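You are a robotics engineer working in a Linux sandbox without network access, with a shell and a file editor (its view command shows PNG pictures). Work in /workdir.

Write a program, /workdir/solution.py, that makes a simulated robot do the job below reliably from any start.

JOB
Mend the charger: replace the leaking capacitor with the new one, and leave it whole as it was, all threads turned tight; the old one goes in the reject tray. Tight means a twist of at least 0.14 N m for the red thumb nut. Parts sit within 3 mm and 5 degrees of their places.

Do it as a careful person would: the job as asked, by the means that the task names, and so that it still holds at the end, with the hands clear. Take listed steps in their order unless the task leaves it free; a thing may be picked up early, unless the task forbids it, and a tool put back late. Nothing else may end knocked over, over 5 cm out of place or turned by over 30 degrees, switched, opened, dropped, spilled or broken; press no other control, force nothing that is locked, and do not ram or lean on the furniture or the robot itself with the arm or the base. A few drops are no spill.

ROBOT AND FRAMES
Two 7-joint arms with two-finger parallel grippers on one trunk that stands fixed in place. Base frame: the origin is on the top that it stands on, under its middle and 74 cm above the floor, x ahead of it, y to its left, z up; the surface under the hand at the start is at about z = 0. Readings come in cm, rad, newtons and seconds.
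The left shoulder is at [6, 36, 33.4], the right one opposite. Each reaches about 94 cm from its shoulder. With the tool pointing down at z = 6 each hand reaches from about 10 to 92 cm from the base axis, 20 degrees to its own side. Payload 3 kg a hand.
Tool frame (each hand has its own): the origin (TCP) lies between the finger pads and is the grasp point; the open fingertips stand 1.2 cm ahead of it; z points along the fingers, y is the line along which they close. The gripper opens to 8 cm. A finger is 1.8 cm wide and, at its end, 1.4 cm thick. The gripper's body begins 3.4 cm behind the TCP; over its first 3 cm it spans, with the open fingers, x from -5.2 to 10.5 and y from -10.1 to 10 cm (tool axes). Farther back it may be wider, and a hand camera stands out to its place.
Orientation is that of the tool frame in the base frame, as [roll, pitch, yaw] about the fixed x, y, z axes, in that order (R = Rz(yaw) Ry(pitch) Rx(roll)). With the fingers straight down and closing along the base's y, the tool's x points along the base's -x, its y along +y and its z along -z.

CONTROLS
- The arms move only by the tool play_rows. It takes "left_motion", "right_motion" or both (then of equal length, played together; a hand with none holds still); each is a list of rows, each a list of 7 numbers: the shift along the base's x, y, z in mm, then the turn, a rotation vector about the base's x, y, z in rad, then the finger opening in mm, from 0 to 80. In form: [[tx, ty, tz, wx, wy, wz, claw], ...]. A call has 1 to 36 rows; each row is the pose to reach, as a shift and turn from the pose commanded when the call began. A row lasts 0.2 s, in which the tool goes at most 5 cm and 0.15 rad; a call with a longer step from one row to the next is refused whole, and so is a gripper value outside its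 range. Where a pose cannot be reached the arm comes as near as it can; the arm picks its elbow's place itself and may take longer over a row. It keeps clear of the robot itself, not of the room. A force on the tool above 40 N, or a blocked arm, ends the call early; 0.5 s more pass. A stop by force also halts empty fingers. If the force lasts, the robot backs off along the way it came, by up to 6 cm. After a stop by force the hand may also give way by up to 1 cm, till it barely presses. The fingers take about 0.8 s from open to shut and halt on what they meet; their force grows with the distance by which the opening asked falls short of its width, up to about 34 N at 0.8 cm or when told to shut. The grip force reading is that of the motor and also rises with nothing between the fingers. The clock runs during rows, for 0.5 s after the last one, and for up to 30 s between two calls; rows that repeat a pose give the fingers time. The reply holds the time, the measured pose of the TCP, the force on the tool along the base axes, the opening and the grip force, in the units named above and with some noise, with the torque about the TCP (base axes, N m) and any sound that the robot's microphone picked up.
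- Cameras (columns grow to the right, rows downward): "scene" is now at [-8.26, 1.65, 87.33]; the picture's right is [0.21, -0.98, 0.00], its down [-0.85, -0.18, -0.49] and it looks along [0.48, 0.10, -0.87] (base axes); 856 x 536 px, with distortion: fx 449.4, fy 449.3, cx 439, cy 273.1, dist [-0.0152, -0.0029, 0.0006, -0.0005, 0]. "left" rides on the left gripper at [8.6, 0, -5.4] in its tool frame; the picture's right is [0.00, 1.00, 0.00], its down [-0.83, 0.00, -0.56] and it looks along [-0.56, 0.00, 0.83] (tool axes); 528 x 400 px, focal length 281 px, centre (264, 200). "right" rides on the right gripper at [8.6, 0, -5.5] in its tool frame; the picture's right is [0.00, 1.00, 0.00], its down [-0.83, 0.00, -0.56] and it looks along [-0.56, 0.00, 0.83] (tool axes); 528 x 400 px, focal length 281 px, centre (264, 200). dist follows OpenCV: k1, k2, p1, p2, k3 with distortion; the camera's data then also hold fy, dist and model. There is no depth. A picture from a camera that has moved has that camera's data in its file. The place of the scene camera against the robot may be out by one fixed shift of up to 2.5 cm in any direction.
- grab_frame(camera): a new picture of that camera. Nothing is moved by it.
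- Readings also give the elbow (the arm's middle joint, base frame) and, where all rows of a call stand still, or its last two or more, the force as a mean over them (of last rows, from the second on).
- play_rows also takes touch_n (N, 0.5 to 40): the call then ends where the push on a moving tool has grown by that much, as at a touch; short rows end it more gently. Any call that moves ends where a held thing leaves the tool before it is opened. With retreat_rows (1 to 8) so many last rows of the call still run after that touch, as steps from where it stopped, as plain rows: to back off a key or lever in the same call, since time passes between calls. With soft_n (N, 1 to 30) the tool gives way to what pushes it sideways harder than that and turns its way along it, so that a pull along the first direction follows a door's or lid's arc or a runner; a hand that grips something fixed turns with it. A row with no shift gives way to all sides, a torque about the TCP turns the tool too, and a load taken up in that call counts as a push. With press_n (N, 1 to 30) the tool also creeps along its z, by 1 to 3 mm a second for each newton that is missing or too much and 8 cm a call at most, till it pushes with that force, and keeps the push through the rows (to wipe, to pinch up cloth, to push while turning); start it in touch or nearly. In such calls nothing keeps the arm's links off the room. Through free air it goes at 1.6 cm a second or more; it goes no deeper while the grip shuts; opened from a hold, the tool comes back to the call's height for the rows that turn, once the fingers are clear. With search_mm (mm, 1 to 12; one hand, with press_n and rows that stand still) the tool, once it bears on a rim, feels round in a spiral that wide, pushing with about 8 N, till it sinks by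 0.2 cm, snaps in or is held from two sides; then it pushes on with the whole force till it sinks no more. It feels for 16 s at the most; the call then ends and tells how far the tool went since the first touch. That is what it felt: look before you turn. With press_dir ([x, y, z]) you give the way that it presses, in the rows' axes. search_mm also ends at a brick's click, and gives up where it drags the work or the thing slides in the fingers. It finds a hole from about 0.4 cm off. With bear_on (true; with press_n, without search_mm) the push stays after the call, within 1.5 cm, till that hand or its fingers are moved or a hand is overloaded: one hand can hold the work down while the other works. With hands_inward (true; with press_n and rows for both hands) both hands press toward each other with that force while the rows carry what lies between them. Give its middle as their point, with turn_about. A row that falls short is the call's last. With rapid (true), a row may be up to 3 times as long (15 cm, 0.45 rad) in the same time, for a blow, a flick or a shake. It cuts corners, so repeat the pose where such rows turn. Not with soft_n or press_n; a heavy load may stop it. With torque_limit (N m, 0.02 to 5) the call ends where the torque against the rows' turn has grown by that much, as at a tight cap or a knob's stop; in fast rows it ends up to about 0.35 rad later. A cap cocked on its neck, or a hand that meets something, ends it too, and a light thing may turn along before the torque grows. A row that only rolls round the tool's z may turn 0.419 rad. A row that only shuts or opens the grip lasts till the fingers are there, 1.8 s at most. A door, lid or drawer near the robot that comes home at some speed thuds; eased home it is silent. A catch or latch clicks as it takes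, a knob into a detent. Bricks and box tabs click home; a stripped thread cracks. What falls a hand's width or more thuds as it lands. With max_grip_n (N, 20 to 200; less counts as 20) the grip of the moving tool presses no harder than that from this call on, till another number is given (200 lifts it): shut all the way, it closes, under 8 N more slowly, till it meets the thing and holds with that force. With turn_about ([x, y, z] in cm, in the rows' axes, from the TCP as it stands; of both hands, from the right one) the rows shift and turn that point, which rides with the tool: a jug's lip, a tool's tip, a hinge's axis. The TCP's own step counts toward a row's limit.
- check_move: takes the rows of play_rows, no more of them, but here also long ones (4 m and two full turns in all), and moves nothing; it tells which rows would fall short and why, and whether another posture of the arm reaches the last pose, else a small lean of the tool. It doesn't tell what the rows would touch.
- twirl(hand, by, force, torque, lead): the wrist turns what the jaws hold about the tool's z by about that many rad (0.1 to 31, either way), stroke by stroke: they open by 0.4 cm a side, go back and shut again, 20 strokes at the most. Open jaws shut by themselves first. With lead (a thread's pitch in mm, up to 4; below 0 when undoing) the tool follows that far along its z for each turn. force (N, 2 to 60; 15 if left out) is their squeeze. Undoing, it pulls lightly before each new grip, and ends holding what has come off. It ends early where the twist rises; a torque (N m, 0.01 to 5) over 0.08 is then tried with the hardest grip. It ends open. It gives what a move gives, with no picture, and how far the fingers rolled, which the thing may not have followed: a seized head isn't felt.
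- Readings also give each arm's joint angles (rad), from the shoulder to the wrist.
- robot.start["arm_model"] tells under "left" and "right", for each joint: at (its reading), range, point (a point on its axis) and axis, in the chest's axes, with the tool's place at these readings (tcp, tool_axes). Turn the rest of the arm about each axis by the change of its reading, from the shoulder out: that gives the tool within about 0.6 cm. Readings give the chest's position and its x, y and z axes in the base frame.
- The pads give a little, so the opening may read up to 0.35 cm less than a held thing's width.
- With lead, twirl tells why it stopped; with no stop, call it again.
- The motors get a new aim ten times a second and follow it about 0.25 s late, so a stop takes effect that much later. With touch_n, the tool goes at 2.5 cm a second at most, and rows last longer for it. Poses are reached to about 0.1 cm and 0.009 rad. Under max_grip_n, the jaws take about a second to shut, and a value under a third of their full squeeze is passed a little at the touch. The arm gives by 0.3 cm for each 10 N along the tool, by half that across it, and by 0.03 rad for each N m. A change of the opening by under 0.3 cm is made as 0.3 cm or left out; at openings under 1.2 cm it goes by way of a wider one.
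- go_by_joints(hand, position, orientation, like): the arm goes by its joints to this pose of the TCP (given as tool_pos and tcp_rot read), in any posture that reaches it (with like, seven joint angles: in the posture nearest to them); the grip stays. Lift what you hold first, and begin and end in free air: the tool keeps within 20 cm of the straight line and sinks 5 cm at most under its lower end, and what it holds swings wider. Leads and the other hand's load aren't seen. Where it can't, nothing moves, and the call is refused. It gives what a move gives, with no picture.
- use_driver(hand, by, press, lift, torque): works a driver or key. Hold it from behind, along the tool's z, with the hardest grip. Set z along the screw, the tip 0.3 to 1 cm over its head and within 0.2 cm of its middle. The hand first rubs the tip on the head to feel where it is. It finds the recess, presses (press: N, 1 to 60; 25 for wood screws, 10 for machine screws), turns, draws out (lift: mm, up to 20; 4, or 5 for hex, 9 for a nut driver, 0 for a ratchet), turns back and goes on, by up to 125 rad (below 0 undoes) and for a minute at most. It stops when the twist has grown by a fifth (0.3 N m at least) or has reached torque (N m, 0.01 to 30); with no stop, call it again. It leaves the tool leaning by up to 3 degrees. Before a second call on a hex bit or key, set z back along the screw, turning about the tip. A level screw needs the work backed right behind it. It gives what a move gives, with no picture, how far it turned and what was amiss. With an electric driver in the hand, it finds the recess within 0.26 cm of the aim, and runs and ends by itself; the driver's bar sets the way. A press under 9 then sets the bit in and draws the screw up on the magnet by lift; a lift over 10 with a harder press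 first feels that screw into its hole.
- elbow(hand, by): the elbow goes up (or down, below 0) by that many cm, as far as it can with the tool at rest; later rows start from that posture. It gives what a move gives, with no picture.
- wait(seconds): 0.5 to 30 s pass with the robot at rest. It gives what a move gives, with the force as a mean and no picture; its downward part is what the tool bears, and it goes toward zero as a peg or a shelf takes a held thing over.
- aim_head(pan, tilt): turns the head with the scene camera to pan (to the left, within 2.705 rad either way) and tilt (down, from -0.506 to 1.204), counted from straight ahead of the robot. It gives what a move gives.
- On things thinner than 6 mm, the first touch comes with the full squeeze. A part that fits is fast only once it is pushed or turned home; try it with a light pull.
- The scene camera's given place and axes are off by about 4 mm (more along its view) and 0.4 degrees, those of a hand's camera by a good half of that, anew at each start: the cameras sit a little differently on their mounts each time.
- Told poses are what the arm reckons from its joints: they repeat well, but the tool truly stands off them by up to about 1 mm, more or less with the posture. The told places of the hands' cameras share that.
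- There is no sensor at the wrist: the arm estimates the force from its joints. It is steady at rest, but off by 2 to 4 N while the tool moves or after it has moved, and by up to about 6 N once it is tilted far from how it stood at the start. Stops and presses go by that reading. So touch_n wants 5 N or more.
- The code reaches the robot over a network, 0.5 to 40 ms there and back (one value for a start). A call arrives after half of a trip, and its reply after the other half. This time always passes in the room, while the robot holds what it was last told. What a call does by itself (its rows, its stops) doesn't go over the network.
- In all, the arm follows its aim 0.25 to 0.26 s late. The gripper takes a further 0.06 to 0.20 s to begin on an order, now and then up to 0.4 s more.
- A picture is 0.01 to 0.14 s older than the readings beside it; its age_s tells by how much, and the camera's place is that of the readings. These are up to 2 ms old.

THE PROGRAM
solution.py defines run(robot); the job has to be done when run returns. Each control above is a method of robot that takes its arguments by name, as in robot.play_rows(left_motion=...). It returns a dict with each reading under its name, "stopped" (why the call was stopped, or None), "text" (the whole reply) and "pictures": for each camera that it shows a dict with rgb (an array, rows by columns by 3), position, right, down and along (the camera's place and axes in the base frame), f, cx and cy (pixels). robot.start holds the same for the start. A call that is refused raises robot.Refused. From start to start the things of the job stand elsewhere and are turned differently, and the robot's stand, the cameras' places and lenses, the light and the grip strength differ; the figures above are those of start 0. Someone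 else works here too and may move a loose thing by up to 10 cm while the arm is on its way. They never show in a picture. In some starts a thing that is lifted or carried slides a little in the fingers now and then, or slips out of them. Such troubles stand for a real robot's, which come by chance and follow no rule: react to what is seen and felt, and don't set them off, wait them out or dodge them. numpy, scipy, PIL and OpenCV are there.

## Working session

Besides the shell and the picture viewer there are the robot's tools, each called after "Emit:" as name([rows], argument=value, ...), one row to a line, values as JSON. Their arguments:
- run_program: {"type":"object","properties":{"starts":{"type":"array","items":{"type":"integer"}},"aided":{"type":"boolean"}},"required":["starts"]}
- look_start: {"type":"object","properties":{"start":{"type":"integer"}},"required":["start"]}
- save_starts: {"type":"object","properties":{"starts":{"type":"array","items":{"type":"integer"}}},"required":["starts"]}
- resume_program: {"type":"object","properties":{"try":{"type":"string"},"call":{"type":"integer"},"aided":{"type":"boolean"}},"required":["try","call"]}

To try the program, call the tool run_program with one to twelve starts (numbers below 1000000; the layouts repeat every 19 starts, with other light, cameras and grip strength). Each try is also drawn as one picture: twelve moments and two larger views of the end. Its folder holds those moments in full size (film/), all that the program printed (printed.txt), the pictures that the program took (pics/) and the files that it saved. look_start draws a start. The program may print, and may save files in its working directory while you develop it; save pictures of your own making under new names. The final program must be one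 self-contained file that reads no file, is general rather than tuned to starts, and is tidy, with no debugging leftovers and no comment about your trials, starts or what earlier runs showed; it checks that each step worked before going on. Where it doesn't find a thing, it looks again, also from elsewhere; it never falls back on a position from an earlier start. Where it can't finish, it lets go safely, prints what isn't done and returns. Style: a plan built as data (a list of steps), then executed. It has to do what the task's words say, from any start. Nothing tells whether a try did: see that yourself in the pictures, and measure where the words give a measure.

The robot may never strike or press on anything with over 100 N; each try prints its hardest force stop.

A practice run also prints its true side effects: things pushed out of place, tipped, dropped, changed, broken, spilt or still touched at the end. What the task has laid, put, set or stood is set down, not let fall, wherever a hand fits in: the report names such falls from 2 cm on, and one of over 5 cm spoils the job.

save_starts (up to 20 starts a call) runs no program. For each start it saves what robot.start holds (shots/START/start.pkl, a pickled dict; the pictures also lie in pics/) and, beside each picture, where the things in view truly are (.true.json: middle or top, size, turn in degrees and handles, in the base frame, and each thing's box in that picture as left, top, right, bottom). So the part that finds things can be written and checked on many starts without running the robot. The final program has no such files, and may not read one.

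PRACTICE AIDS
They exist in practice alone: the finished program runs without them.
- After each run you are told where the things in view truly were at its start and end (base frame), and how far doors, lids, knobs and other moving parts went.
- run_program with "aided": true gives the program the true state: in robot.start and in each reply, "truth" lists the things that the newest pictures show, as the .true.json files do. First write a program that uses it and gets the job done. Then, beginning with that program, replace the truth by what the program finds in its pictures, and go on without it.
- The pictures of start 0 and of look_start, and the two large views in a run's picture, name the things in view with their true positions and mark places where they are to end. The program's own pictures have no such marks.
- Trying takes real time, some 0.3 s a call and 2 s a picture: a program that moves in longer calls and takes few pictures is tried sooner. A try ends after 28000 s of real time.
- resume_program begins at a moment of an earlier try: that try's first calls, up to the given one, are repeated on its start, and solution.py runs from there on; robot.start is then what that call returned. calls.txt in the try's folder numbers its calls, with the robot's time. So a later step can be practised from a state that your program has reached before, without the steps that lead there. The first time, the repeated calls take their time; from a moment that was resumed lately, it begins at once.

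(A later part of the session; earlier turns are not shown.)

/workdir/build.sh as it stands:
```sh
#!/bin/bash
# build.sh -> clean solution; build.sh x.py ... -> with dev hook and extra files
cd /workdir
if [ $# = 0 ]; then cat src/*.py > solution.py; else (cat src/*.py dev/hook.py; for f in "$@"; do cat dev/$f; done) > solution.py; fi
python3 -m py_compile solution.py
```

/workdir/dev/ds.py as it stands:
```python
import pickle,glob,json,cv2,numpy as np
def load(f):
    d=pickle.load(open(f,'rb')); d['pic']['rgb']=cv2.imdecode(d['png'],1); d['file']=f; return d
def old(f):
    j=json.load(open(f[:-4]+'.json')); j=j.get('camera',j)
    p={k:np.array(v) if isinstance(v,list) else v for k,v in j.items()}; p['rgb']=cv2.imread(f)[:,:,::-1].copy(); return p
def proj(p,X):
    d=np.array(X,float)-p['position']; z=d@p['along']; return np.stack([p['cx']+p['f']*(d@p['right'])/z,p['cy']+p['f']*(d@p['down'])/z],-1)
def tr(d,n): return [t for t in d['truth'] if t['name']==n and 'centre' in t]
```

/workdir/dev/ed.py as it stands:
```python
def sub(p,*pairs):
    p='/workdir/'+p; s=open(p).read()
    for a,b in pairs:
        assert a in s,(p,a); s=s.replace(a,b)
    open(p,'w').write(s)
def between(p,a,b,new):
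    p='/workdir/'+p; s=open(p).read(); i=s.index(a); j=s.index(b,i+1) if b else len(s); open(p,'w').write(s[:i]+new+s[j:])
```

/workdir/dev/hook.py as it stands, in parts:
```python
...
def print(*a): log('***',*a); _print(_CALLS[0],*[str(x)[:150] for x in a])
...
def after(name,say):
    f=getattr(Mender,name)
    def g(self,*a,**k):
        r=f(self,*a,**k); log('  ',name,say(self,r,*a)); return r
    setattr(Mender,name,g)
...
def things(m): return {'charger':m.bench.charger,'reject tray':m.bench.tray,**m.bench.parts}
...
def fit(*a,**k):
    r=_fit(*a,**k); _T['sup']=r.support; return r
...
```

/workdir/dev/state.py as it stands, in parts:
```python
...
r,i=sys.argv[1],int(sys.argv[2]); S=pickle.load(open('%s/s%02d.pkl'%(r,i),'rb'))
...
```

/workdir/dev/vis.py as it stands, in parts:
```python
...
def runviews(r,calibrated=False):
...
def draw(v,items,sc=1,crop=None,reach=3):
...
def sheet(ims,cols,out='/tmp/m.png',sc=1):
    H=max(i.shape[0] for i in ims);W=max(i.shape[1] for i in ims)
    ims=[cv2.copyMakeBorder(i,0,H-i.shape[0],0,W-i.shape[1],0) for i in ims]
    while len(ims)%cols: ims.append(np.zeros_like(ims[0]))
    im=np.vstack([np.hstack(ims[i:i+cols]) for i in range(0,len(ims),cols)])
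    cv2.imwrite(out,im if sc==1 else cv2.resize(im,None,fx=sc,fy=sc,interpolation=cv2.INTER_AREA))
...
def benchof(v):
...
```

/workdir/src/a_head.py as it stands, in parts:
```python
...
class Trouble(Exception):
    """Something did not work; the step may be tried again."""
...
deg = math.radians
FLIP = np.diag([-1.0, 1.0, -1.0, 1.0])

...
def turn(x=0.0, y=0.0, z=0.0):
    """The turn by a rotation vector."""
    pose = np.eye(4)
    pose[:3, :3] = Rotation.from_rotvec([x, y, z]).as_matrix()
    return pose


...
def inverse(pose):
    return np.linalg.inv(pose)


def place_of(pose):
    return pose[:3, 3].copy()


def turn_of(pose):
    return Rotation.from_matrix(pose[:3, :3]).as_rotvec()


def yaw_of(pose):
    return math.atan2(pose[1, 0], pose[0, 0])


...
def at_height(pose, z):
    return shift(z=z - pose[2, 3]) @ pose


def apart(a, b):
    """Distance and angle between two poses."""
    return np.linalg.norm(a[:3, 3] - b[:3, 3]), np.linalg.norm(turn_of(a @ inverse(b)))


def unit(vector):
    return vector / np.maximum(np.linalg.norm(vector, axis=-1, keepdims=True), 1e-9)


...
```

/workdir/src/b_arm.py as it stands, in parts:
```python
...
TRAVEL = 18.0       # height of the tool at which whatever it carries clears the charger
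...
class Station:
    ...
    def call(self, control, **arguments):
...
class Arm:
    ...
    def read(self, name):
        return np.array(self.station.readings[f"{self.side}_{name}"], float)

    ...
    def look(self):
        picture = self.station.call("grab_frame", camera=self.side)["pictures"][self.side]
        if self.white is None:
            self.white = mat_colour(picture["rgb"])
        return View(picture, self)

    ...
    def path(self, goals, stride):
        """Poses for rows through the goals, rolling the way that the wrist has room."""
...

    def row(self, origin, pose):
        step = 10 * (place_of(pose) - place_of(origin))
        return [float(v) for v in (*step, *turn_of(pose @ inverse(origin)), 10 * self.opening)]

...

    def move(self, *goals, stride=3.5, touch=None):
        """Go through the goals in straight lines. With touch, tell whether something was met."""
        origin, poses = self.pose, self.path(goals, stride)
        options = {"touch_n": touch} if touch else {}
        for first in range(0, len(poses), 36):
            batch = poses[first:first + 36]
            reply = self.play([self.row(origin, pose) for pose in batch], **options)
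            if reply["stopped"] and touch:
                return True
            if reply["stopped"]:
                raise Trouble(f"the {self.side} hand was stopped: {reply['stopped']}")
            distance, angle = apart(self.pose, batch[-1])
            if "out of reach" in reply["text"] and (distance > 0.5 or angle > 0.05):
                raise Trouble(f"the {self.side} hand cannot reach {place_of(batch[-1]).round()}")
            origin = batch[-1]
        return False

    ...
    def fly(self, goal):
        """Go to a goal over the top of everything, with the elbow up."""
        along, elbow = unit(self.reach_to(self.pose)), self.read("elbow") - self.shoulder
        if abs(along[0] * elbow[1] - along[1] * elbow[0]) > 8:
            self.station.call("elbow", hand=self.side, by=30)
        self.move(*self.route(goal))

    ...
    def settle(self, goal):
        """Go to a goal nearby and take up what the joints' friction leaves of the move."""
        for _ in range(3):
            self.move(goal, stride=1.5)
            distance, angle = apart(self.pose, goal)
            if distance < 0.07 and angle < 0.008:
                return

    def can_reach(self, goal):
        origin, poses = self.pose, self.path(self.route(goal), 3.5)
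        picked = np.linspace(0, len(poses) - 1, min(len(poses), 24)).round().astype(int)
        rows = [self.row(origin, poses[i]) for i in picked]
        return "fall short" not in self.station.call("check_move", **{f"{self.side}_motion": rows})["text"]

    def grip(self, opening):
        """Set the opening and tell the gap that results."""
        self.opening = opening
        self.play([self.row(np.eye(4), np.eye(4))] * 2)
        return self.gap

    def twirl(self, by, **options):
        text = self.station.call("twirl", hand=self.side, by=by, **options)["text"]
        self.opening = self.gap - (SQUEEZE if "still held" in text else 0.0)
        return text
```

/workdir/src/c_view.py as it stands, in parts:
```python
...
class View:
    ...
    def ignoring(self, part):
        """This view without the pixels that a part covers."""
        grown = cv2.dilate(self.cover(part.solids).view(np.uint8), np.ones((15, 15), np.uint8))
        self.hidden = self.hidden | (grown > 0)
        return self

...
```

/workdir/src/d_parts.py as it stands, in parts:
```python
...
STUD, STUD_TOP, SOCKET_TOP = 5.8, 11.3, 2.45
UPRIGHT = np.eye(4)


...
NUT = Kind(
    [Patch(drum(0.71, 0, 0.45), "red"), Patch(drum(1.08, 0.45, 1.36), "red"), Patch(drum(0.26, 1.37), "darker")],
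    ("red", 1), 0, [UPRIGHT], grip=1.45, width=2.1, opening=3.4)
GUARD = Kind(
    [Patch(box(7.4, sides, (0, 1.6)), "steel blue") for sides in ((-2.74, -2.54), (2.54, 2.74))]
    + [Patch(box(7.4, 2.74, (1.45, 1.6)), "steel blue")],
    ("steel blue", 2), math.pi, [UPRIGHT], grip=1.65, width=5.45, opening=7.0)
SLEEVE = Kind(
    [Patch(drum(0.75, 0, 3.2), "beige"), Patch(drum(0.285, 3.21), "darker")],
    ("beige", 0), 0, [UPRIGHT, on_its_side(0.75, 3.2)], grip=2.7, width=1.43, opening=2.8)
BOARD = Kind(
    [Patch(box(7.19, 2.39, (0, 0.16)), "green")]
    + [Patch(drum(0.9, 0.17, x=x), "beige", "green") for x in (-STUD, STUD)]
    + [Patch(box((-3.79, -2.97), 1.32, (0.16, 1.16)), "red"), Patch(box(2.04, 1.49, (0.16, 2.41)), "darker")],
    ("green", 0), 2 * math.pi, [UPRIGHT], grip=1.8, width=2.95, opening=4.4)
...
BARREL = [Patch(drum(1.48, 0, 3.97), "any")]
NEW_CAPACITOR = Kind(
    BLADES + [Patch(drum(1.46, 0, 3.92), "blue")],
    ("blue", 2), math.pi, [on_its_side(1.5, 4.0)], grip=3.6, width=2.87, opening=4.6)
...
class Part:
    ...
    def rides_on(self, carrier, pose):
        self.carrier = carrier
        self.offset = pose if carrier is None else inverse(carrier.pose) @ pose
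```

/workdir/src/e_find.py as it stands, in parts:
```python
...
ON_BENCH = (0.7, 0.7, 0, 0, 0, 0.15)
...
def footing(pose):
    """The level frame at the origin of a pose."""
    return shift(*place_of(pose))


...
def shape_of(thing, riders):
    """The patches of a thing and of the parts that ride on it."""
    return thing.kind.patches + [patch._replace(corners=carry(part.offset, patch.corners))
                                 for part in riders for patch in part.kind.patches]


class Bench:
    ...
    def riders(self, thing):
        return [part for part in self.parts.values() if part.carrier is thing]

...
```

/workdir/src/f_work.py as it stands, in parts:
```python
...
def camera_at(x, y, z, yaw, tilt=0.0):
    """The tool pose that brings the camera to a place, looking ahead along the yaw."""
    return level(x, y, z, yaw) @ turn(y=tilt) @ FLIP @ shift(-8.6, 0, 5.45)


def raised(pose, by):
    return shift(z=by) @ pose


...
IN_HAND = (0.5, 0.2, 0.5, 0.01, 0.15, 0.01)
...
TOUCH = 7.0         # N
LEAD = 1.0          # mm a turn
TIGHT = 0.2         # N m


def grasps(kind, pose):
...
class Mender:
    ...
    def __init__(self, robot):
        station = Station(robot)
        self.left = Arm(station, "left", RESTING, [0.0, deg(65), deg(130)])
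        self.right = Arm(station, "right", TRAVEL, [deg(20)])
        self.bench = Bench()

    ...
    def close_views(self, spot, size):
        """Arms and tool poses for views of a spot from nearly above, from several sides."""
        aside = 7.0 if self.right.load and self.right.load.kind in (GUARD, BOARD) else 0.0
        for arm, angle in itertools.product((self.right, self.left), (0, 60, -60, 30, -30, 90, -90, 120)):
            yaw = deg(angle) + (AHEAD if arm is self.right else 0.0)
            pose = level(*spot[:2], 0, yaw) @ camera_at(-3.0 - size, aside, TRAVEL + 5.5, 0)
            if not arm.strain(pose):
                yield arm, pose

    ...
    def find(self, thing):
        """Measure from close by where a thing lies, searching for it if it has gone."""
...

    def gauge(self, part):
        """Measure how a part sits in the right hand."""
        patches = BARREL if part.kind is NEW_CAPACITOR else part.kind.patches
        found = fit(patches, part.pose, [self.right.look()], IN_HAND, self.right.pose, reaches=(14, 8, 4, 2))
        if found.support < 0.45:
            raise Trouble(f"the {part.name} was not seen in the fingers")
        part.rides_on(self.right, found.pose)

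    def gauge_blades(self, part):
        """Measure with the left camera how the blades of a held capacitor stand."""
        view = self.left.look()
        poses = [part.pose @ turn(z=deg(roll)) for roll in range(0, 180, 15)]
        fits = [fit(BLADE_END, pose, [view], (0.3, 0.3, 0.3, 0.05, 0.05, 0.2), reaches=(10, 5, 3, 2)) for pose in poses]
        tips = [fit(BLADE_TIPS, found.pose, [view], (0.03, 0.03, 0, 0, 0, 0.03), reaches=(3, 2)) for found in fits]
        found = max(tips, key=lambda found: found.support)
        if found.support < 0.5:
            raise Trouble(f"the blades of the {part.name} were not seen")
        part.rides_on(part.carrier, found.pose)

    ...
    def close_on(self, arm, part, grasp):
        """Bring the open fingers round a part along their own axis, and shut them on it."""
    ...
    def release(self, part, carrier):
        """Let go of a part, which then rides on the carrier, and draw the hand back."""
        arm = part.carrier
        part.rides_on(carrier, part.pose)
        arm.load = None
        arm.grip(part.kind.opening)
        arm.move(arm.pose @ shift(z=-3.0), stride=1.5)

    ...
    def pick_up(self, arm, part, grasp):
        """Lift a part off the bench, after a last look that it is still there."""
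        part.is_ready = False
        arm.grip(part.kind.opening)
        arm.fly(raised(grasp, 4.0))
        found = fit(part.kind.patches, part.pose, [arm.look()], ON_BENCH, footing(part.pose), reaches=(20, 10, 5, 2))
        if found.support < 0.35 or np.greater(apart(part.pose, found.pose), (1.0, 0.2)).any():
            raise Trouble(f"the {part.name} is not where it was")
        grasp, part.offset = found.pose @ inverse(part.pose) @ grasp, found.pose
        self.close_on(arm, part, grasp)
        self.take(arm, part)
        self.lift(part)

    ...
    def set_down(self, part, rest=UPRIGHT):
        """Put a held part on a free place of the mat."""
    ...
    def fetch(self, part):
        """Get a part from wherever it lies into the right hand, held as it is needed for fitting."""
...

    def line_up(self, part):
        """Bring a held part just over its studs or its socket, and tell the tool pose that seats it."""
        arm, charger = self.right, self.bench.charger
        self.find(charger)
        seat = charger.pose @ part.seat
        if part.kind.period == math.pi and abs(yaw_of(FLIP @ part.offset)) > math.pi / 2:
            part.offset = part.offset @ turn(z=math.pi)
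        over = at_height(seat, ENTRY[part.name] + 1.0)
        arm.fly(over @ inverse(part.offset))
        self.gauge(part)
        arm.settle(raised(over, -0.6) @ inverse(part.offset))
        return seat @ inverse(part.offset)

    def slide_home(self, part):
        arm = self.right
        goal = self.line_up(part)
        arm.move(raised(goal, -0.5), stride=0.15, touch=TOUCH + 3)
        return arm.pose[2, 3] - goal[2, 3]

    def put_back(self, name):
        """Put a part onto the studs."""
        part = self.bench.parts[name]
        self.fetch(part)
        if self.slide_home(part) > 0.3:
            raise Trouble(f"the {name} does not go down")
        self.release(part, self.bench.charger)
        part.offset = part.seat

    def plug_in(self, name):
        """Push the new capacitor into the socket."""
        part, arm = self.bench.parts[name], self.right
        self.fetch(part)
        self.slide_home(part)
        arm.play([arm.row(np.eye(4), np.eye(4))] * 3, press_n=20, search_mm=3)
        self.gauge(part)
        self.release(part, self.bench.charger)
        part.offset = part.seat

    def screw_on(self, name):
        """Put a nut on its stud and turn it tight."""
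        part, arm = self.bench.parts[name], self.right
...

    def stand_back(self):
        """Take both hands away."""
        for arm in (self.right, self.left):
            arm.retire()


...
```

```bash
cd /workdir && cat dev/hook.py dev/state.py dev/ed.py dev/maps.py dev/jl.py; cat dev/vis.py; ls dev runs; nproc
```

```text
# ---- dev hook
import pickle as _pk, time as _time, sys as _sys, traceback as _tb, base64 as _b64
np.set_printoptions(precision=2, suppress=True, linewidth=170)
_N=[0]; _CALLS=[0]; _T={}
NAMES={'charger':'charger','reject tray':'reject tray','old capacitor':'leaking capacitor','new capacitor':'new capacitor','board':'regulator board','guard':'slotted guard','first sleeve':'spacer sleeve','second sleeve':'spacer sleeve','first nut':'red thumb nut','second nut':'red thumb nut'}
def extra(r):
    std=('t:','left_','right_','chest','head pan','left joints','right joints')
    return ' | '.join(l for l in r['text'].split('\n') if l and not l.startswith(std))
_print=print
def log(*a):
    with open('log.txt','a') as f: _print('[%d %.0f]'%(_CALLS[0],_T.get('t',0)),*a,file=f)
def print(*a): log('***',*a); _print(_CALLS[0],*[str(x)[:150] for x in a])
_call=Station.call
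def _dev_call(self,control,**k):
    r=_call(self,control,**k); _CALLS[0]+=1; _T['t']=self.readings['t']; _T['st']=self
    if control not in('grab_frame','check_move'): open('joints.txt','a').write('%d %s %s\n'%(_CALLS[0],control[:5],' '.join('%s %s'%(np.round(r[h+'_tool_pos']),np.round(r[h+'_joint angles'],1)) for h in('right','left'))))
    if control=='grab_frame': _T['truth']=r.get('truth')
    elif control!='check_move' and (r.get('stopped') or 'heard' in r['text'] or control=='twirl' or 'press_n' in k or 'out of reach' in r['text']):
        h=k.get('hand') or ('left' if 'left_motion' in k else 'right')
        log('  ',control,'z%.2f'%r[h+'_tool_pos'][2],'F',r[h+'_contact_force'],'gap',r[h+'_finger_gap'],extra(r).replace('the force on the tool changed by as much as was asked','TOUCH').split('; the commanded pose')[0][:300],'T%s'%r[h+'_torque'] if control=='twirl' else '')
    return r
Station.call=_dev_call
_look=Arm.look
def _dev_look(self):
    v=_look(self); _N[0]+=1; f=_sys._getframe(1); pic=self.station.readings['pictures'][self.side]
    tag='/'.join(g.function for g in __import__('inspect').stack(0)[1:5])
    d=dict(pic={k:x for k,x in pic.items() if k!='rgb'},side=self.side,pose=self.pose,gap=self.gap,mount=self.mount.copy(),white=self.white,truth=_T.get('truth'),t=_T['t'],call=_CALLS[0],tag=tag,step=_T.get('step'),state=snap(_T['m']) if 'm' in _T else None,png=cv2.imencode('.png',pic['rgb'])[1])
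    _pk.dump(d,open('v%03d.pkl'%_N[0],'wb'))
    return v
Arm.look=_dev_look
def err(part):
    if part.offset is None: return 'unknown'
    m=carry(part.pose,[0,-3.2,5.6]) if part.kind is CHARGER else part.middle
    ts=[t for t in _T.get('truth') or [] if t['name']==NAMES[part.name] and 'centre' in t]
    s='%s yaw%.1f tilt%.1f'%(m,math.degrees(yaw_of(part.pose)),math.degrees(math.acos(np.clip(part.pose[2,2],-1,1))))
    if ts:
        t=min(ts,key=lambda t:np.linalg.norm(m-t['centre'])); s+=' err%s true %s/%s'%(m-t['centre'],t['yaw'],t['tilt'])
    return s
def after(name,say):
    f=getattr(Mender,name)
    def g(self,*a,**k):
        r=f(self,*a,**k); log('  ',name,say(self,r,*a)); return r
    setattr(Mender,name,g)
def holdof(p):
    h=FLIP@p.offset if abs(p.offset[2,2])>.5 else p.offset; return 'hold%s rot%s'%(place_of(p.offset),np.degrees(turn_of(h)).round(1))
after('find',lambda m,r,p:p.name+' '+err(p))
after('gauge',lambda m,r,p,*a:holdof(p)+' s%.2f '%_T['sup']+err(p))
after('triangulate',lambda m,r,p:p.name+' s%.2f '%_T['sup']+err(p))
after('gauge_blades',lambda m,r,p:'%s hold%s spin%.1f '%(p.carrier.side,place_of(p.offset),math.degrees(yaw_of((FLIP if p.carrier is m.right else turn(y=deg(90)))@p.offset)))+err(p))
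after('choose_grasp',lambda m,r,p:'%s %s %s yaw%.0f cost%.1f'%(r[0].side,r[2],place_of(r[1]),math.degrees(yaw_of(r[1]@FLIP)),awkwardness(r[0],r[1],p.kind,m.bench.relief(without=p))))
after('take',lambda m,r,a,p:holdof(p)+' gap%.2f'%a.gap)
def things(m): return {'charger':m.bench.charger,'reject tray':m.bench.tray,**m.bench.parts}
_fit=fit
def fit(*a,**k):
    r=_fit(*a,**k); _T['sup']=r.support; return r
after('slide_home',lambda m,r,p:'%s left %.2f F%s'%(p.name,r,m.right.read('contact_force')))
def snap(m,full=False):
    nm=lambda c:None if c is None else getattr(c,'side',None) or c.name
    return dict(things={k:(nm(p.carrier),p.offset) for k,p in things(m).items()},parking={k:p.parking for k,p in things(m).items()},heights=m.bench.heights.astype(np.uint8) if full else None,arms={a.side:(a.mount,a.white,a.opening,nm(a.load)) for a in(m.left,m.right)})
def restore(m,s):
    by={**things(m),'left':m.left,'right':m.right,None:None}
    for k,(c,o) in s['things'].items(): by[k].carrier,by[k].offset,by[k].parking=by[c],o,s['parking'][k]
    for k,(mo,w,op,l) in s['arms'].items(): a=by[k]; a.mount,a.white,a.opening,a.load=mo,w,op,by[l]
    m.bench.heights=s['heights'].astype(np.float32)
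def resumed(robot):
    S=_pk.loads(__import__('zlib').decompress(_b64.b64decode(STATE))); robot.start['arm_model']=S['arm_model']; m=_T['m']=Mender(robot); restore(m,S['state']); _CALLS[0]=S['call']
    return m
_carry_out=carry_out
def carry_out(m,step):
    _T['m']=m; i=_T['step']=PLAN.index(step)
    _pk.dump(dict(state=snap(m,True),call=_CALLS[0],arm_model=m.right.station.readings['arm_model']),open('s%02d.pkl'%i,'wb'))
    if i==3: log(str({n[:8]:p.parking is not None and (*place_of(p.parking)[:2].round().astype(int).tolist(),round(math.degrees(yaw_of(p.parking)))) for n,p in m.bench.parts.items()}))
    log('STEP',i,step.words,'j',m.right.read('joint angles')[[0,1,2,6]].round(1))
    return _carry_out(m,step)
def steps(m,a,b=None):
    for s in PLAN[a:b]:
        if not carry_out(m,s): return print('gave up')
_run=run
def guarded(f,*a):
    try: f(*a)
    except Exception as e: log(_tb.format_exc()); print('CRASH',repr(e)[:200],_tb.extract_tb(e.__traceback__)[-1][1:3])
def run(robot): guarded(_run,robot)
# state.py RUN STEP -> dev/st.py with the state embedded; prints the call to resume at
import sys,pickle,base64,zlib
r,i=sys.argv[1],int(sys.argv[2]); S=pickle.load(open('%s/s%02d.pkl'%(r,i),'rb'))
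open('/workdir/dev/st.py','w').write('STATE=%r\n'%base64.b64encode(zlib.compress(pickle.dumps(S)))); print('resume',r,'call',S['call'])
def sub(p,*pairs):
    p='/workdir/'+p; s=open(p).read()
    for a,b in pairs:
        assert a in s,(p,a); s=s.replace(a,b)
    open(p,'w').write(s)
def between(p,a,b,new):
    p='/workdir/'+p; s=open(p).read(); i=s.index(a); j=s.index(b,i+1) if b else len(s); open(p,'w').write(s[:i]+new+s[j:])
__name__='x'
exec(open('/workdir/dev/park.py').read())
def restored(r,step,upto=0):
    S=pickle.load(open('%s/s%02d.pkl'%(r,step),'rb'))['state']; m=Mender(Rb); b=m.bench
    th={'charger':b.charger,'reject tray':b.tray,**b.parts}; by={**th,'left':m.left,'right':m.right,None:None}
    for k,(c,o) in S['things'].items(): th[k].carrier,th[k].offset,th[k].parking=by[c],o,S['parking'][k]
    b.heights=S['heights'].astype(np.float32); return m
def pmap(m,sc=4):
    im=topmap(m,sc); H,W=im.shape[:2]
    px=lambda p:(np.array([W,H])-((p[:,:2]-CORNER)/CELL+.5)[:,::-1]*sc).astype(np.int32)
    for p in m.bench.parts.values():
        if p.parking is not None:
            s=np.vstack(solids_of(p.kind,p.parking)); cv2.polylines(im,[px(s[hull_of(s[:,:2])])],True,(255,255,255),1)
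    for c,r in(((6,-36),NEAREST),((6,-36),80),((6,36),17)): cv2.circle(im,px(np.array([c]))[0].tolist(),int(r/CELL*sc),(0,255,0),1)
    return im[int(10*sc):,int(10*sc):-int(20*sc)]
import sys,re,numpy as np
last=None
for l in open(sys.argv[1]+'/joints.txt'):
    n=int(l.split()[0])
    if not int(sys.argv[2])<=n<=int(sys.argv[3]): continue
    g=[np.array(x.split(),float) for x in re.findall(r'\[([^\]]*)\]',l)]; k=2 if len(sys.argv)>4 else 0
    p,q=g[k],g[k+1]
    if last is None or np.abs(p-last[0]).max()>6 or np.abs(q-last[1]).max()>.35:
        print('%d%s (%d,%d,%d) %.1f %.1f %.1f|%.1f;'%(n,l.split()[1][0],*p,*q[:3],q[6]),end=' '); last=p,q
print()
import sys,os; sys.path.insert(0,'/workdir/dev')
import glob as _g
exec(compile(''.join(open(_f).read() for _f in sorted(_g.glob('/workdir/src/*.py'))),'src','exec'),globals())
from ds import load,old,tr,glob,pickle
np.set_printoptions(precision=2,suppress=True,linewidth=200)
class FakeArm:
    def __init__(s,side='right'): s.mount=np.zeros(6); s.white=None; s.side=side
def mkview(d,arm):
    arm.pose,arm.gap=d['pose'],d['gap']; v=View(d['pic'],arm); v.d=d; return v
def runviews(r,calibrated=False):
    arms={'left':FakeArm('left'),'right':FakeArm()}
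    vs=[mkview(d,arms[d['side']]) for d in map(load,sorted(glob.glob(r+'/v*.pkl')))]
    for s,a in arms.items():
        p=[v for v in vs if v.arm is a]
        if p:
            a.white=p[-1].d.get('white'); 
            if a.white is None: a.white=mat_colour(p[0].rgb)
            if calibrated: a.mount=p[-1].d['mount']
    return vs
def oldview(f,arm,gap):
    p=old(f); cam=shift(*p['position']); cam[:3,:3]=np.array([p['right'],p['down'],p['along']]).T
    m=shift(8.6,0,-5.45); m[:3,:3]=np.array([[0,1,0],[-.8274,0,-.5617],[-.5617,0,.8274]]).T
    return mkview(dict(pic=p,pose=cam@inverse(m),gap=gap),arm)
def draw(v,items,sc=1,crop=None,reach=3):
    im=v.rgb[:,:,::-1].copy(); im[v.hidden]=im[v.hidden]//2+np.array([60,0,60],np.uint8)
    im=cv2.resize(im,None,fx=sc,fy=sc,interpolation=cv2.INTER_CUBIC); allp=[]
    for patches,pose in items:
        for patch,pts,px,n in outline(v,patches,pose):
            o=v.edges(px,n,patch.colour,patch.around,reach); allp.append(px)
            for p,k in zip(px,o):
                c=(0,0,255) if not np.isfinite(k) else (0,255,0) if abs(k)<1.2 else (0,255,255)
                cv2.circle(im,tuple(((p+.5)*sc*8-4).round().astype(int).tolist()),8 if sc>1 else 5,c,-1,cv2.LINE_AA,3)
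    if crop:
        c=(np.vstack(allp).mean(0) if allp else np.array([264,200]))*sc; w,h=crop
        im=cv2.getRectSubPix(im,(w,h),(float(np.clip(c[0],w/2,im.shape[1]-w/2)),float(np.clip(c[1],h/2,im.shape[0]-h/2))))
    return im
PAL={'mat':(90,140,90),'green':(0,255,0),'red':(0,0,255),'orange':(0,140,255),'beige':(120,220,240),'steel blue':(200,150,60),'blue':(255,0,0),'grey':(150,150,150),'white':(255,255,255),'brown':(0,60,110)}
def classes(v):
    im=np.zeros_like(v.rgb); im[:]=(120,0,120)
    for k in ('grey','mat','green','brown','orange','red','steel blue','blue','beige'): im[v.mask(k)]=PAL[k]
    im[v.mask('white')&(np.indices(im.shape[:2]).sum(0)%2==0)]=255
    return im
def sheet(ims,cols,out='/tmp/m.png',sc=1):
    H=max(i.shape[0] for i in ims);W=max(i.shape[1] for i in ims)
    ims=[cv2.copyMakeBorder(i,0,H-i.shape[0],0,W-i.shape[1],0) for i in ims]
    while len(ims)%cols: ims.append(np.zeros_like(ims[0]))
    im=np.vstack([np.hstack(ims[i:i+cols]) for i in range(0,len(ims),cols)])
    cv2.imwrite(out,im if sc==1 else cv2.resize(im,None,fx=sc,fy=sc,interpolation=cv2.INTER_AREA))
def label(im,t): cv2.putText(im,t,(4,14),0,0.5,(0,255,255),1); return im
def dims(model,P0,obs,fixed=(),iters=(8,5,3,3)):
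    "obs: list of [views,pose,slack]; refines the dimensions and the poses together"
    keys=[k for k in P0 if k not in fixed]; n=len(obs); mk=lambda P:model(type('P',(),P)); P0=dict(P0)
    for reach in iters:
        rows=[];rhs=[];M=mk(P0); Md={key:mk({**P0,key:P0[key]+.01}) for key in keys}
        for i,(vs,pose,slack) in enumerate(obs):
            for v in vs:
                for patch,pts,px,nr in outline(v,M,pose):
                    o=v.edges(px,nr,patch.colour,patch.around,reach); g=np.isfinite(o); pts,px,nr,o=pts[g],px[g],nr[g],o[g]
                    if not len(o): continue
                    k=[j for j,m in enumerate(M) if m is patch][0]; J=np.zeros((len(o),len(keys)+6*n))
                    lo,hi=patch.corners.min(0),patch.corners.max(0); fr=(pts-lo)/np.maximum(hi-lo,1e-9)
                    for j,key in enumerate(keys):
                        c2=Md[key][k].corners; l2,h2=c2.min(0),c2.max(0)
                        J[:,j]=((v.project(carry(pose,l2+fr*(h2-l2)))-px)*nr).sum(1)/.01
                    for a in range(6):
                        d=np.zeros(6);d[a]=1e-3; J[:,len(keys)+6*i+a]=((v.project(carry(pose@nudge(d),pts))-px)*nr).sum(1)/1e-3
                    w=1/np.sqrt(1+(o/(reach/4))**2); rows.append(J*w[:,None]); rhs.append(o*w)
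        pri=np.r_[[.3]*len(keys),np.concatenate([np.maximum(o[2],1e-6) for o in obs])]
        A=np.vstack(rows+[np.diag(1/pri)]);b=np.r_[np.concatenate(rhs),np.zeros(len(pri))]
        x=np.linalg.lstsq(A,b,rcond=None)[0]
        for j,k in enumerate(keys): P0[k]=round(float(P0[k]+x[j]),3)
        for i,o in enumerate(obs): o[1]=o[1]@nudge(x[len(keys)+6*i:][:6])
    print('rms %.2f'%np.std(b-A@x),P0); return mk(P0)
def benchof(v):
    "Bench as the program knew it when the picture was taken"
    b=Bench(); th={'charger':b.charger,'reject tray':b.tray,**b.parts}; s=v.d['state']
    class A(Arm):
        pose=v.tool
        def __init__(s): pass
    arm=A(); by={**th,'left':arm,'right':arm,None:None}
    for k,(c,o) in s['things'].items(): th[k].carrier,th[k].offset=by[c],o
    b.th=th; b.held=[p for k,p in th.items() if s['things'][k][0]==v.d['side']]; return b
dev:
d1.py
d2.py
d5.py
d6.py
ds.py
e1.py
e2.py
e3.py
e4.py
e5.py
ed.py
full.py
hook.py
jl.py
lib0.py
maps.py
mont.py
park.py
st.py
state.py
vis.py

runs:
002_start0
003_start0
004_start0
005_start0
006_start0
007_start0
008_start0
009_start0
010_start0
011_start4
012_start4
013_start4
014_start0
015_start0
016_start2
017_start0
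017_start1
017_start2
018_start10
018_start13
018_start16
018_start17
018_start3
018_start6
018_start7
019_start0
019_start16
019_start2
020_start0
020_start13
020_start16
020_start2
020_start3
020_start9
021_start0
021_start13
021_start16
021_start2
021_start3
021_start9
022_start0
022_start13
022_start16
022_start2
022_start3
022_start9
023_start16
024_start0
024_start13
024_start16
024_start2
025_start2
026_start0
026_start13
026_start16
026_start2
027_start16
2
```

```bash
cd /workdir && cp -r src /tmp/src_026 && cat > /tmp/e.py <<'EOF'
import sys; sys.path.insert(0,'/workdir/dev')
from ed import *
# ---- arm
between('src/b_arm.py','    def row(self, origin, pose):','    def move(self','''    def rows(self, origin, poses):
        """The rows that lead through the poses; their turns count on past half a circle."""
        rows, last = [], np.zeros(3)
        for pose in poses:
            turned = turn_of(pose @ inverse(origin))
            last = min((turned, turned - 2 * math.pi * unit(turned)), key=lambda way: np.linalg.norm(way - last))
            rows.append([float(v) for v in (*10 * (place_of(pose) - place_of(origin)), *last, 10 * self.opening)])
        return rows

    def play(self, rows, **options):
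        reply = self.station.call("play_rows", **{f"{self.side}_motion": rows}, **options)
        if self.has_lost_load():
            raise Trouble(f"the {self.load.name} slipped out of the fingers")
        return reply

    def stand(self, **options):
        """Play rows that stand still."""
        return self.play(self.rows(UPRIGHT, [UPRIGHT] * 2), **options)

    def has_lost_load(self):
        return self.load is not None and self.gap < self.opening + 0.35

''')
sub('src/b_arm.py',
 ('self.play([self.row(origin, pose) for pose in batch], **options)','self.play(self.rows(origin, batch), **options)'),
 ('rows = [self.row(origin, poses[i]) for i in picked]','rows = self.rows(origin, [poses[i] for i in picked])'),
 ('self.play([self.row(np.eye(4), np.eye(4))] * 2)','self.stand()'))
sub('src/a_head.py',('FLIP = np.diag','UPRIGHT = np.eye(4)\nFLIP = np.diag'))
sub('src/d_parts.py',('UPRIGHT = np.eye(4)\n',''))
# ---- work
sub('src/f_work.py',('TRAVEL, [deg(20)])','TRAVEL, [deg(20), deg(-35)])'),
 ('''        aside = 7.0 if self.right.load and self.right.load.kind in (GUARD, BOARD) else 0.0
''',''),('camera_at(-3.0 - size, aside, TRAVEL + 5.5, 0)','camera_at(-3.0 - size, 0, TRAVEL + 5.5, 0)'))
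EOF
python3 /tmp/e.py; grep -n "" runs/026_start2/log.txt | tail -40 | cut -c1-260; ls runs/026_start2 | tr '\n' ' '
```

```text
52:[195 542]    play_rows z7.51 F [-0.8, -0.6, 0.1] gap 2.88 heard: pop 
53:[199 546]    find reject tray [41.83 -3.19  1.4 ] yaw97.1 tilt0.0 err[ 0.03  0.11 -0.  ] true -83.0/0
54:[203 554]    play_rows z4.60 F [-0.2, -0.2, 2.6] gap 2.88 stopped in row 9 (right hand): TOUCH 
55:[205 557] STEP 10 plug in the new capacitor j [0.6 0.4 0.1 0.4]
56:[208 561]    find new capacitor [25.37 -8.53  1.5 ] yaw-45.8 tilt90.0 err[ 0.37 -0.13  0.  ] true 135.0/90
57:[213 571]    choose_grasp left True [24.49 -7.63  1.7 ] yaw-46 cost0.0
58:[221 584]    take hold[0.68 0.   0.14] rot[ -0.4 -90.    0.4] gap2.84
59:[224 590]    gauge_blades left hold[ 0.84  0.1  -0.07] spin0.8 [38.13 -0.82 28.86] yaw-88.5 tilt45.8 err[ 0.13 -0.12  0.46] true 91.0/45
60:[229 602]    take hold[0.02 0.   3.58] rot[  0.4   0.5 145.6] gap2.88
61:[232 605]    gauge_blades right hold[-0.09 -0.29  3.69] spin145.7 [38.32 -0.52 28.99] yaw-88.3 tilt45.3 err[0.12 0.08 0.39] true 92.0/45
62:[239 620]    elbow z30.01 F [-0.9, 1.4, 0.0] gap 2.88 right hand out of reach, approached as far as the arm can: row 1 
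63:[241 623]    find charger [35.94 15.1   5.6 ] yaw90.2 tilt0.0 err[ 0.04  0.2  -0.  ] true -90.0/0
64:[243 625]    gauge hold[ 0.02 -0.11  3.71] rot[ -0.   -0.3 -34.3] s0.86 [32.66 14.88  5.72] yaw90.3 tilt0.9 err[ 0.06  0.18 -0.08] true 90.0/0
65:[245 629]    play_rows z6.67 F [-1.9, -0.9, 4.5] gap 2.88 stopped in row 8 (right hand): TOUCH 
66:[245 629]    slide_home new capacitor left 0.51 F[-1.9 -0.9  4.5]
67:[246 634]    play_rows z6.19 F [-0.2, -0.7, 2.2] gap 2.88 the right tool went since the first touch: [-0.13, 0.09, -0.49] | heard: snap | stopped in row 3 (right hand): it sank and bears again, or is held from two sides 
68:[247 634]    gauge hold[ 0.14 -0.14  3.66] rot[ -0.4   0.4 -34.3] s0.91 [32.67 15.21  4.15] yaw89.9 tilt1.1 err[ 0.07  0.11 -0.05] true 90.0/4
69:[249 637] STEP 11 put the board back j [ 1.   0.5  0.1 -1. ]
70:[252 639]    find board [39.04 33.05  1.21] yaw89.9 tilt0.0 err[ 0.14  0.05 -0.09] true -90.0/0
71:[253 639]    choose_grasp right True [39.04 33.05  1.8 ] yaw90 cost0.0
72:[256 642] *** While trying to put the board back: the board is not where it was.
73:[266 652]    find board [35.74 37.14  1.2 ] yaw90.9 tilt0.0 err[ 0.04  0.04 -0.1 ] true -89.0/0
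74:[267 652]    choose_grasp right True [35.74 37.14  1.8 ] yaw91 cost0.0
75:[273 660]    take hold[-0.01  0.    1.85] rot[ 0.2 -0.   0. ] gap2.95
76:[277 664]    find charger [36.18 15.11  5.6 ] yaw90.1 tilt0.0 err[ 0.28  0.21 -0.  ] true -90.0/0
77:[279 666]    gauge hold[ 0.01 -0.1   1.81] rot[0.  0.  0.3] s0.77 [33.04 15.12 13.53] yaw90.4 tilt0.1 err[ 0.14  0.02 -0.07] true -90.0/0
78:[282 670]    play_rows z13.13 F [-1.1, -1.6, 2.5] gap 2.95 stopped in row 7 (right hand): TOUCH 
79:[282 670]    slide_home board left 4.62 F[-1.1 -1.6  2.5]
80:[282 670] *** While trying to put the board back: the board does not go down.
81:[286 674]    find charger [36.14 15.19  5.6 ] yaw89.0 tilt0.0 err[ 0.24  0.29 -0.  ] true -90.0/0
82:[288 675]    gauge hold[ 0.01 -0.1   1.84] rot[-0.  -0.1  0.2] s0.76 [32.96 15.28 13.53] yaw89.1 tilt0.1 err[0.06 0.08 0.03] true -91.0/0
83:[290 679]    play_rows z13.14 F [-0.1, -1.0, 2.5] gap 2.95 stopped in row 8 (right hand): TOUCH 
84:[290 679]    slide_home board left 4.60 F[-0.1 -1.   2.5]
85:[290 679] *** While trying to put the board back: the board does not go down.
86:[294 682]    find charger [36.15 15.18  5.6 ] yaw89.1 tilt0.0 err[ 0.25  0.28 -0.  ] true -90.0/0
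87:[296 684]    gauge hold[ 0.02 -0.09  1.81] rot[ 0.  -0.   0.2] s0.77 [32.97 15.23 13.56] yaw89.2 tilt0.3 err[ 0.07  0.03 -0.04] true -91.0/0
88:[298 687]    play_rows z13.15 F [-1.3, -0.6, 3.1] gap 2.95 stopped in row 7 (right hand): TOUCH 
89:[298 687]    slide_home board left 4.64 F[-1.3 -0.6  3.1]
90:[298 687] *** While trying to put the board back: the board does not go down.
91:[298 687] *** Not done: put the board back; put the second sleeve back; put the first sleeve back; put the guard back; turn the second thumb nut tight; turn the first thumb nut tight.
calls.txt film film.png joints.txt log.txt pics printed.txt s00.pkl s01.pkl s02.pkl s03.pkl s04.pkl s05.pkl s06.pkl s07.pkl s08.pkl s09.pkl s10.pkl s11.pkl solution.py v001.pkl v002.pkl v003.pkl v004.pkl v005.pkl v006.pkl v007.pkl v008.pkl v009.pkl v010.pkl v011.pkl v012.pkl v013.pkl v014.pkl v015.pkl v016.pkl v017.pkl v018.pkl v019.pkl v020.pkl v021.pkl v022.pkl v023.pkl v024.pkl v025.pkl v026.pkl v027.pkl v028.pkl v029.pkl v030.pkl v031.pkl v032.pkl v033.pkl v034.pkl v035.pkl v036.pkl v037.pkl v038.pkl v039.pkl v040.pkl v041.pkl v042.pkl v043.pkl 
```

```bash
cd /workdir && cat > /tmp/a.py <<'EOF'
exec(open('/workdir/dev/vis.py').read())
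vs=runviews('runs/026_start2',True)
for i,v in enumerate(vs):
    if i>22: print(i+1,v.d['call'],v.d['side'],v.d['tag'][:50],place_of(v.tool),round(math.degrees(yaw_of(v.tool@FLIP))))
EOF
python3 /tmp/a.py
```

```text
24 199 right look_from/views_of/<genexpr>/<genexpr> [41.83 -4.68 17.97] 90
25 208 right look_from/views_of/<genexpr>/<genexpr> [25.36 -5.55 18.08] 90
26 216 left pick_up/fetch/plug_in/carry_out [24.43 -7.61  5.73] -46
27 224 left gauge_blades/g/pass_over/fetch [38.03 -0.05 28.04] -89
28 232 left gauge_blades/g/pass_over/fetch [37.98  1.73 28.4 ] -90
29 241 right look_from/views_of/<genexpr>/<genexpr> [36.    9.67 18.05] 90
30 243 right gauge/g/line_up/slide_home [32.57 14.83  7.82] 125
31 247 right gauge/g/plug_in/carry_out [32.48 15.25  6.19] 124
32 252 right look_from/views_of/<genexpr>/<genexpr> [39.05 31.19 18.01] 90
33 256 right pick_up/fetch/put_back/carry_out [39.07 33.01  5.86] 90
34 260 right look_from/views_of/<genexpr>/<genexpr> [39.1  31.02 18.05] 90
35 263 right look_from/views_of/<genexpr>/<genexpr> [40.76 32.16 18.01] 150
36 266 right look_from/views_of/<genexpr>/<genexpr> [35.76 35.15 18.08] 90
37 270 right pick_up/fetch/put_back/carry_out [35.69 37.08  5.77] 91
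38 277 right look_from/views_of/<genexpr>/<genexpr> [28.97  9.8  17.96] 90
39 279 right gauge/g/line_up/slide_home [32.94 15.14 14.14] 90
40 286 right look_from/views_of/<genexpr>/<genexpr> [29.16  9.78 18.01] 90
41 288 right gauge/g/line_up/slide_home [32.87 15.29 14.16] 89
42 294 right look_from/views_of/<genexpr>/<genexpr> [29.15  9.86 17.98] 90
43 296 right gauge/g/line_up/slide_home [32.87 15.26 14.18] 89
```

```bash
cd /workdir && cat > /tmp/a.py <<'EOF'
exec(open('/workdir/dev/vis.py').read())
vs=runviews('runs/026_start2',True)
ims=[]
for i in (23,29,30,39):
    v=vs[i-1]; b=benchof(v); print(v.d['tag'])
    for p in b.held: v.ignoring(p)
    ims.append(draw(v,[(shape_of(b.charger,b.riders(b.charger)),b.charger.pose)],1))
sheet(ims,2)
EOF
python3 /tmp/a.py
```

```text
look_from/views_of/<genexpr>/<genexpr>
look_from/views_of/<genexpr>/<genexpr>
gauge/g/line_up/slide_home
gauge/g/line_up/slide_home
```

View /tmp/m.png

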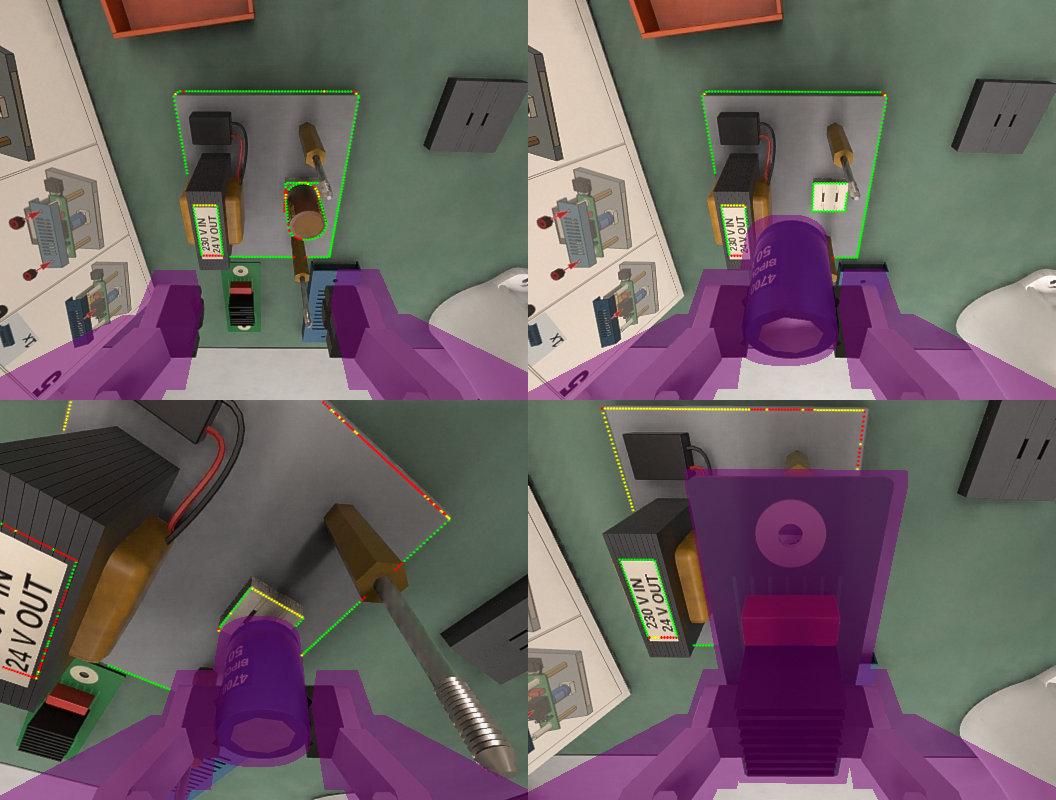

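```bash
cd /workdir && cat > /tmp/e.py <<'EOF'
import sys; sys.path.insert(0,'/workdir/dev')
from ed import *
F='src/f_work.py'
between(F,'\n\nENTRY = ',None,'')
sub(F,('TIGHT = 0.2         # N m\n','''TIGHT = 0.2         # N m
ENTRY = {NEW_CAPACITOR: SOCKET_TOP + 0.7, BOARD: STUD_TOP, SLEEVE: STUD_TOP, GUARD: STUD_TOP - 1.45, NUT: STUD_TOP}
'''))
between(F,'    def gauge(self, part):','    def gauge_blades','''    def confirm(self, thing, view):
        """The pose in which a view shows a thing that should not have moved since it was found."""
        patches = shape_of(thing, self.bench.riders(thing))
        found = fit(patches, thing.pose, [view], ON_BENCH, footing(thing.pose), reaches=(20, 10, 5, 2))
        if found.support < 0.35 or np.greater(apart(thing.pose, found.pose), (1.0, 0.2)).any():
            raise Trouble(f"the {thing.name} is not where it was")
        return found.pose

    def gauge(self, part):
        """Measure how a part sits in the right hand; return the view of what lies beyond it."""
        view, patches = self.right.look(), BARREL if part.kind is NEW_CAPACITOR else part.kind.patches
        found = fit(patches, part.pose, [view], IN_HAND, self.right.pose, reaches=(14, 8, 4, 2))
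        if found.support < 0.45:
            raise Trouble(f"the {part.name} was not seen in the fingers")
        part.rides_on(self.right, found.pose)
        return view.ignoring(part)

''')
between(F,'        found = fit(part.kind.patches, part.pose, [arm.look()], ON_BENCH','        self.close_on(arm, part, grasp)','''        pose = self.confirm(part, arm.look())
        grasp, part.offset = pose @ inverse(part.pose) @ grasp, pose
''')
between(F,'    def line_up(self, part):','    def stand_back','''    def line_up(self, part):
        """Bring a part just over its studs or its socket, and tell the tool pose that seats it."""
        arm, charger = self.right, self.bench.charger
        if arm.load and arm.load.kind in (GUARD, BOARD):
            self.set_down(arm.load)
        self.find(charger)
        self.fetch(part)
        if part.kind.period == math.pi and abs(yaw_of(FLIP @ part.offset)) > math.pi / 2:
            part.offset = part.offset @ turn(z=math.pi)
        seat = charger.pose @ part.seat
        arm.fly(at_height(seat, STUD_TOP + 1.0) @ inverse(part.offset))
        if apart(charger.pose, self.confirm(charger, self.gauge(part)))[0] > 0.4:
            raise Trouble("the charger has moved")
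        over = at_height(seat, ENTRY[part.kind] + 0.4) @ inverse(part.offset)
        if arm.move(raised(over, 0.3), stride=0.6, touch=TOUCH + 2):
            raise Trouble(f"the {part.name} met something on its way down")
        arm.settle(over)
        return seat @ inverse(part.offset)

    def slide_home(self, part, goal):
        """Lower a part till it bears, and tell how far it then stands over its seat."""
        self.right.move(raised(goal, -0.5), stride=0.15, touch=TOUCH + 3)
        return part.pose[2, 3] - part.seat[2, 3]

    def put_back(self, name):
        """Put a part onto the studs."""
        part = self.bench.parts[name]
        goal = self.line_up(part)
        if self.slide_home(part, goal) > 0.3:
            self.right.stand(press_n=8, search_mm=3)
            if self.slide_home(part, at_height(self.right.pose, goal[2, 3])) > 0.3:
                raise Trouble(f"the {name} does not go down")
        self.release(part, self.bench.charger)
        part.offset, part.parking = part.seat, None

    def plug_in(self, name):
        """Push the new capacitor into the socket."""
        part, arm = self.bench.parts[name], self.right
        self.slide_home(part, self.line_up(part))
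        arm.stand(press_n=20, search_mm=3)
        self.gauge(part)
        self.release(part, self.bench.charger)
        part.offset, part.parking = part.seat, None

    def screw_on(self, name):
        """Put a nut on its stud and turn it tight."""
        part, arm = self.bench.parts[name], self.right
        self.slide_home(part, self.line_up(part))
        part.rides_on(self.bench.charger, part.pose)
        arm.load = None
        for _ in range(5):
            text = arm.twirl(31, lead=LEAD, torque=TIGHT)
            if "stopped" in text:
                break
        part.offset = part.seat
        arm.grip(part.kind.opening)
        arm.move(raised(arm.pose, 3.0))

''')
sub('dev/hook.py',("after('slide_home',lambda m,r,p:","after('confirm',lambda m,r,p,v:'%s d%s dyaw%.1f s%.2f'%(p.name,place_of(r)-place_of(p.pose),math.degrees(yaw_of(r@inverse(p.pose))),_T['sup']))\nafter('slide_home',lambda m,r,p,g:"),
 ("parking={k:p.parking for k,p in things(m).items()},","parking={k:p.parking for k,p in things(m).items()},ready={k:p.is_ready for k,p in things(m).items()},"),
 ("    m.bench.heights=s['heights']","    for k,x in s.get('ready',{}).items(): by[k].is_ready=x\n    m.bench.heights=s['heights']"))
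EOF
python3 /tmp/e.py; python3 dev/state.py runs/026_start2 11; echo 'def run(robot): guarded(lambda: steps(resumed(robot),11,16))' > dev/d7.py; ./build.sh st.py d7.py; sed -n 247,251p runs/026_start2/calls.txt | cut -c1-150
```

```text
resume runs/026_start2 call 249
247 634.3 s grab_frame
248 635.5 s play_rows
249 636.9 s play_rows
250 636.9 s check_move
251 639.4 s play_rows
```

Emit:
resume_program(try="runs/026_start2", call=249, aided=true)

```text
start 2: the program ran to its end; ended at 952 s after 131 calls; force stops 0; side effects: none; picture: runs/028_start2/film.png
truly, at the start (base frame, cm): regulator board middle [32.8, 15.0, 7.9], turned -90.0 degrees; slotted guard middle [32.8, 15.0, 9.5], turned -90.0 degrees; new capacitor middle [25.0, -8.4, 1.5], turned 135.0 degrees; red thumb nut middle [32.8, 20.8, 10.9], turned -90.0 degrees; red thumb nut middle [32.8, 9.2, 10.9], turned -90.0 degrees; leaking capacitor middle [32.8, 15.0, 4.2], turned -90.0 degrees; reject tray top [41.8, -3.3, 0.4], turned 97.0 degrees; charger middle [36.0, 15.0, 5.6], turned -90.0 degrees; charger leaflet middle [59.4, 10.4, 13.3], turned -90.0 degrees; wiring chart middle [64.9, -48.0, 13.3], turned -90.0 degrees; reject tray middle [41.8, -3.3, 1.4], turned -83.0 degrees; red plug middle [36.3, -26.2, 0.7], turned -20.0 degrees
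truly, at the end (base frame, cm): regulator board middle [32.6, 15.0, 7.9], turned -90.0 degrees; spacer sleeve middle [32.6, 20.8, 8.5], turned -89.0 degrees; slotted guard middle [32.6, 15.0, 9.5], turned -90.0 degrees; new capacitor middle [32.6, 15.0, 4.2], turned 90.0 degrees; red thumb nut middle [32.6, 20.7, 10.9], turned 126.0 degrees; red thumb nut middle [35.0, -13.2, 0.7], turned -172.0 degrees; leaking capacitor middle [42.6, -3.7, 1.9], turned -72.0 degrees; reject tray top [41.8, -3.3, 0.4], turned 97.0 degrees; charger middle [35.8, 14.9, 5.6], turned -90.0 degrees; capacitor holder middle [19.2, 8.4, 0.6], turned -92.0 degrees; charger leaflet middle [59.4, 10.4, 13.3], turned -90.0 degrees; reject tray middle [41.8, -3.3, 1.4], turned -83.0 degrees
259 While trying to put the board back: the board is not where it was.
```

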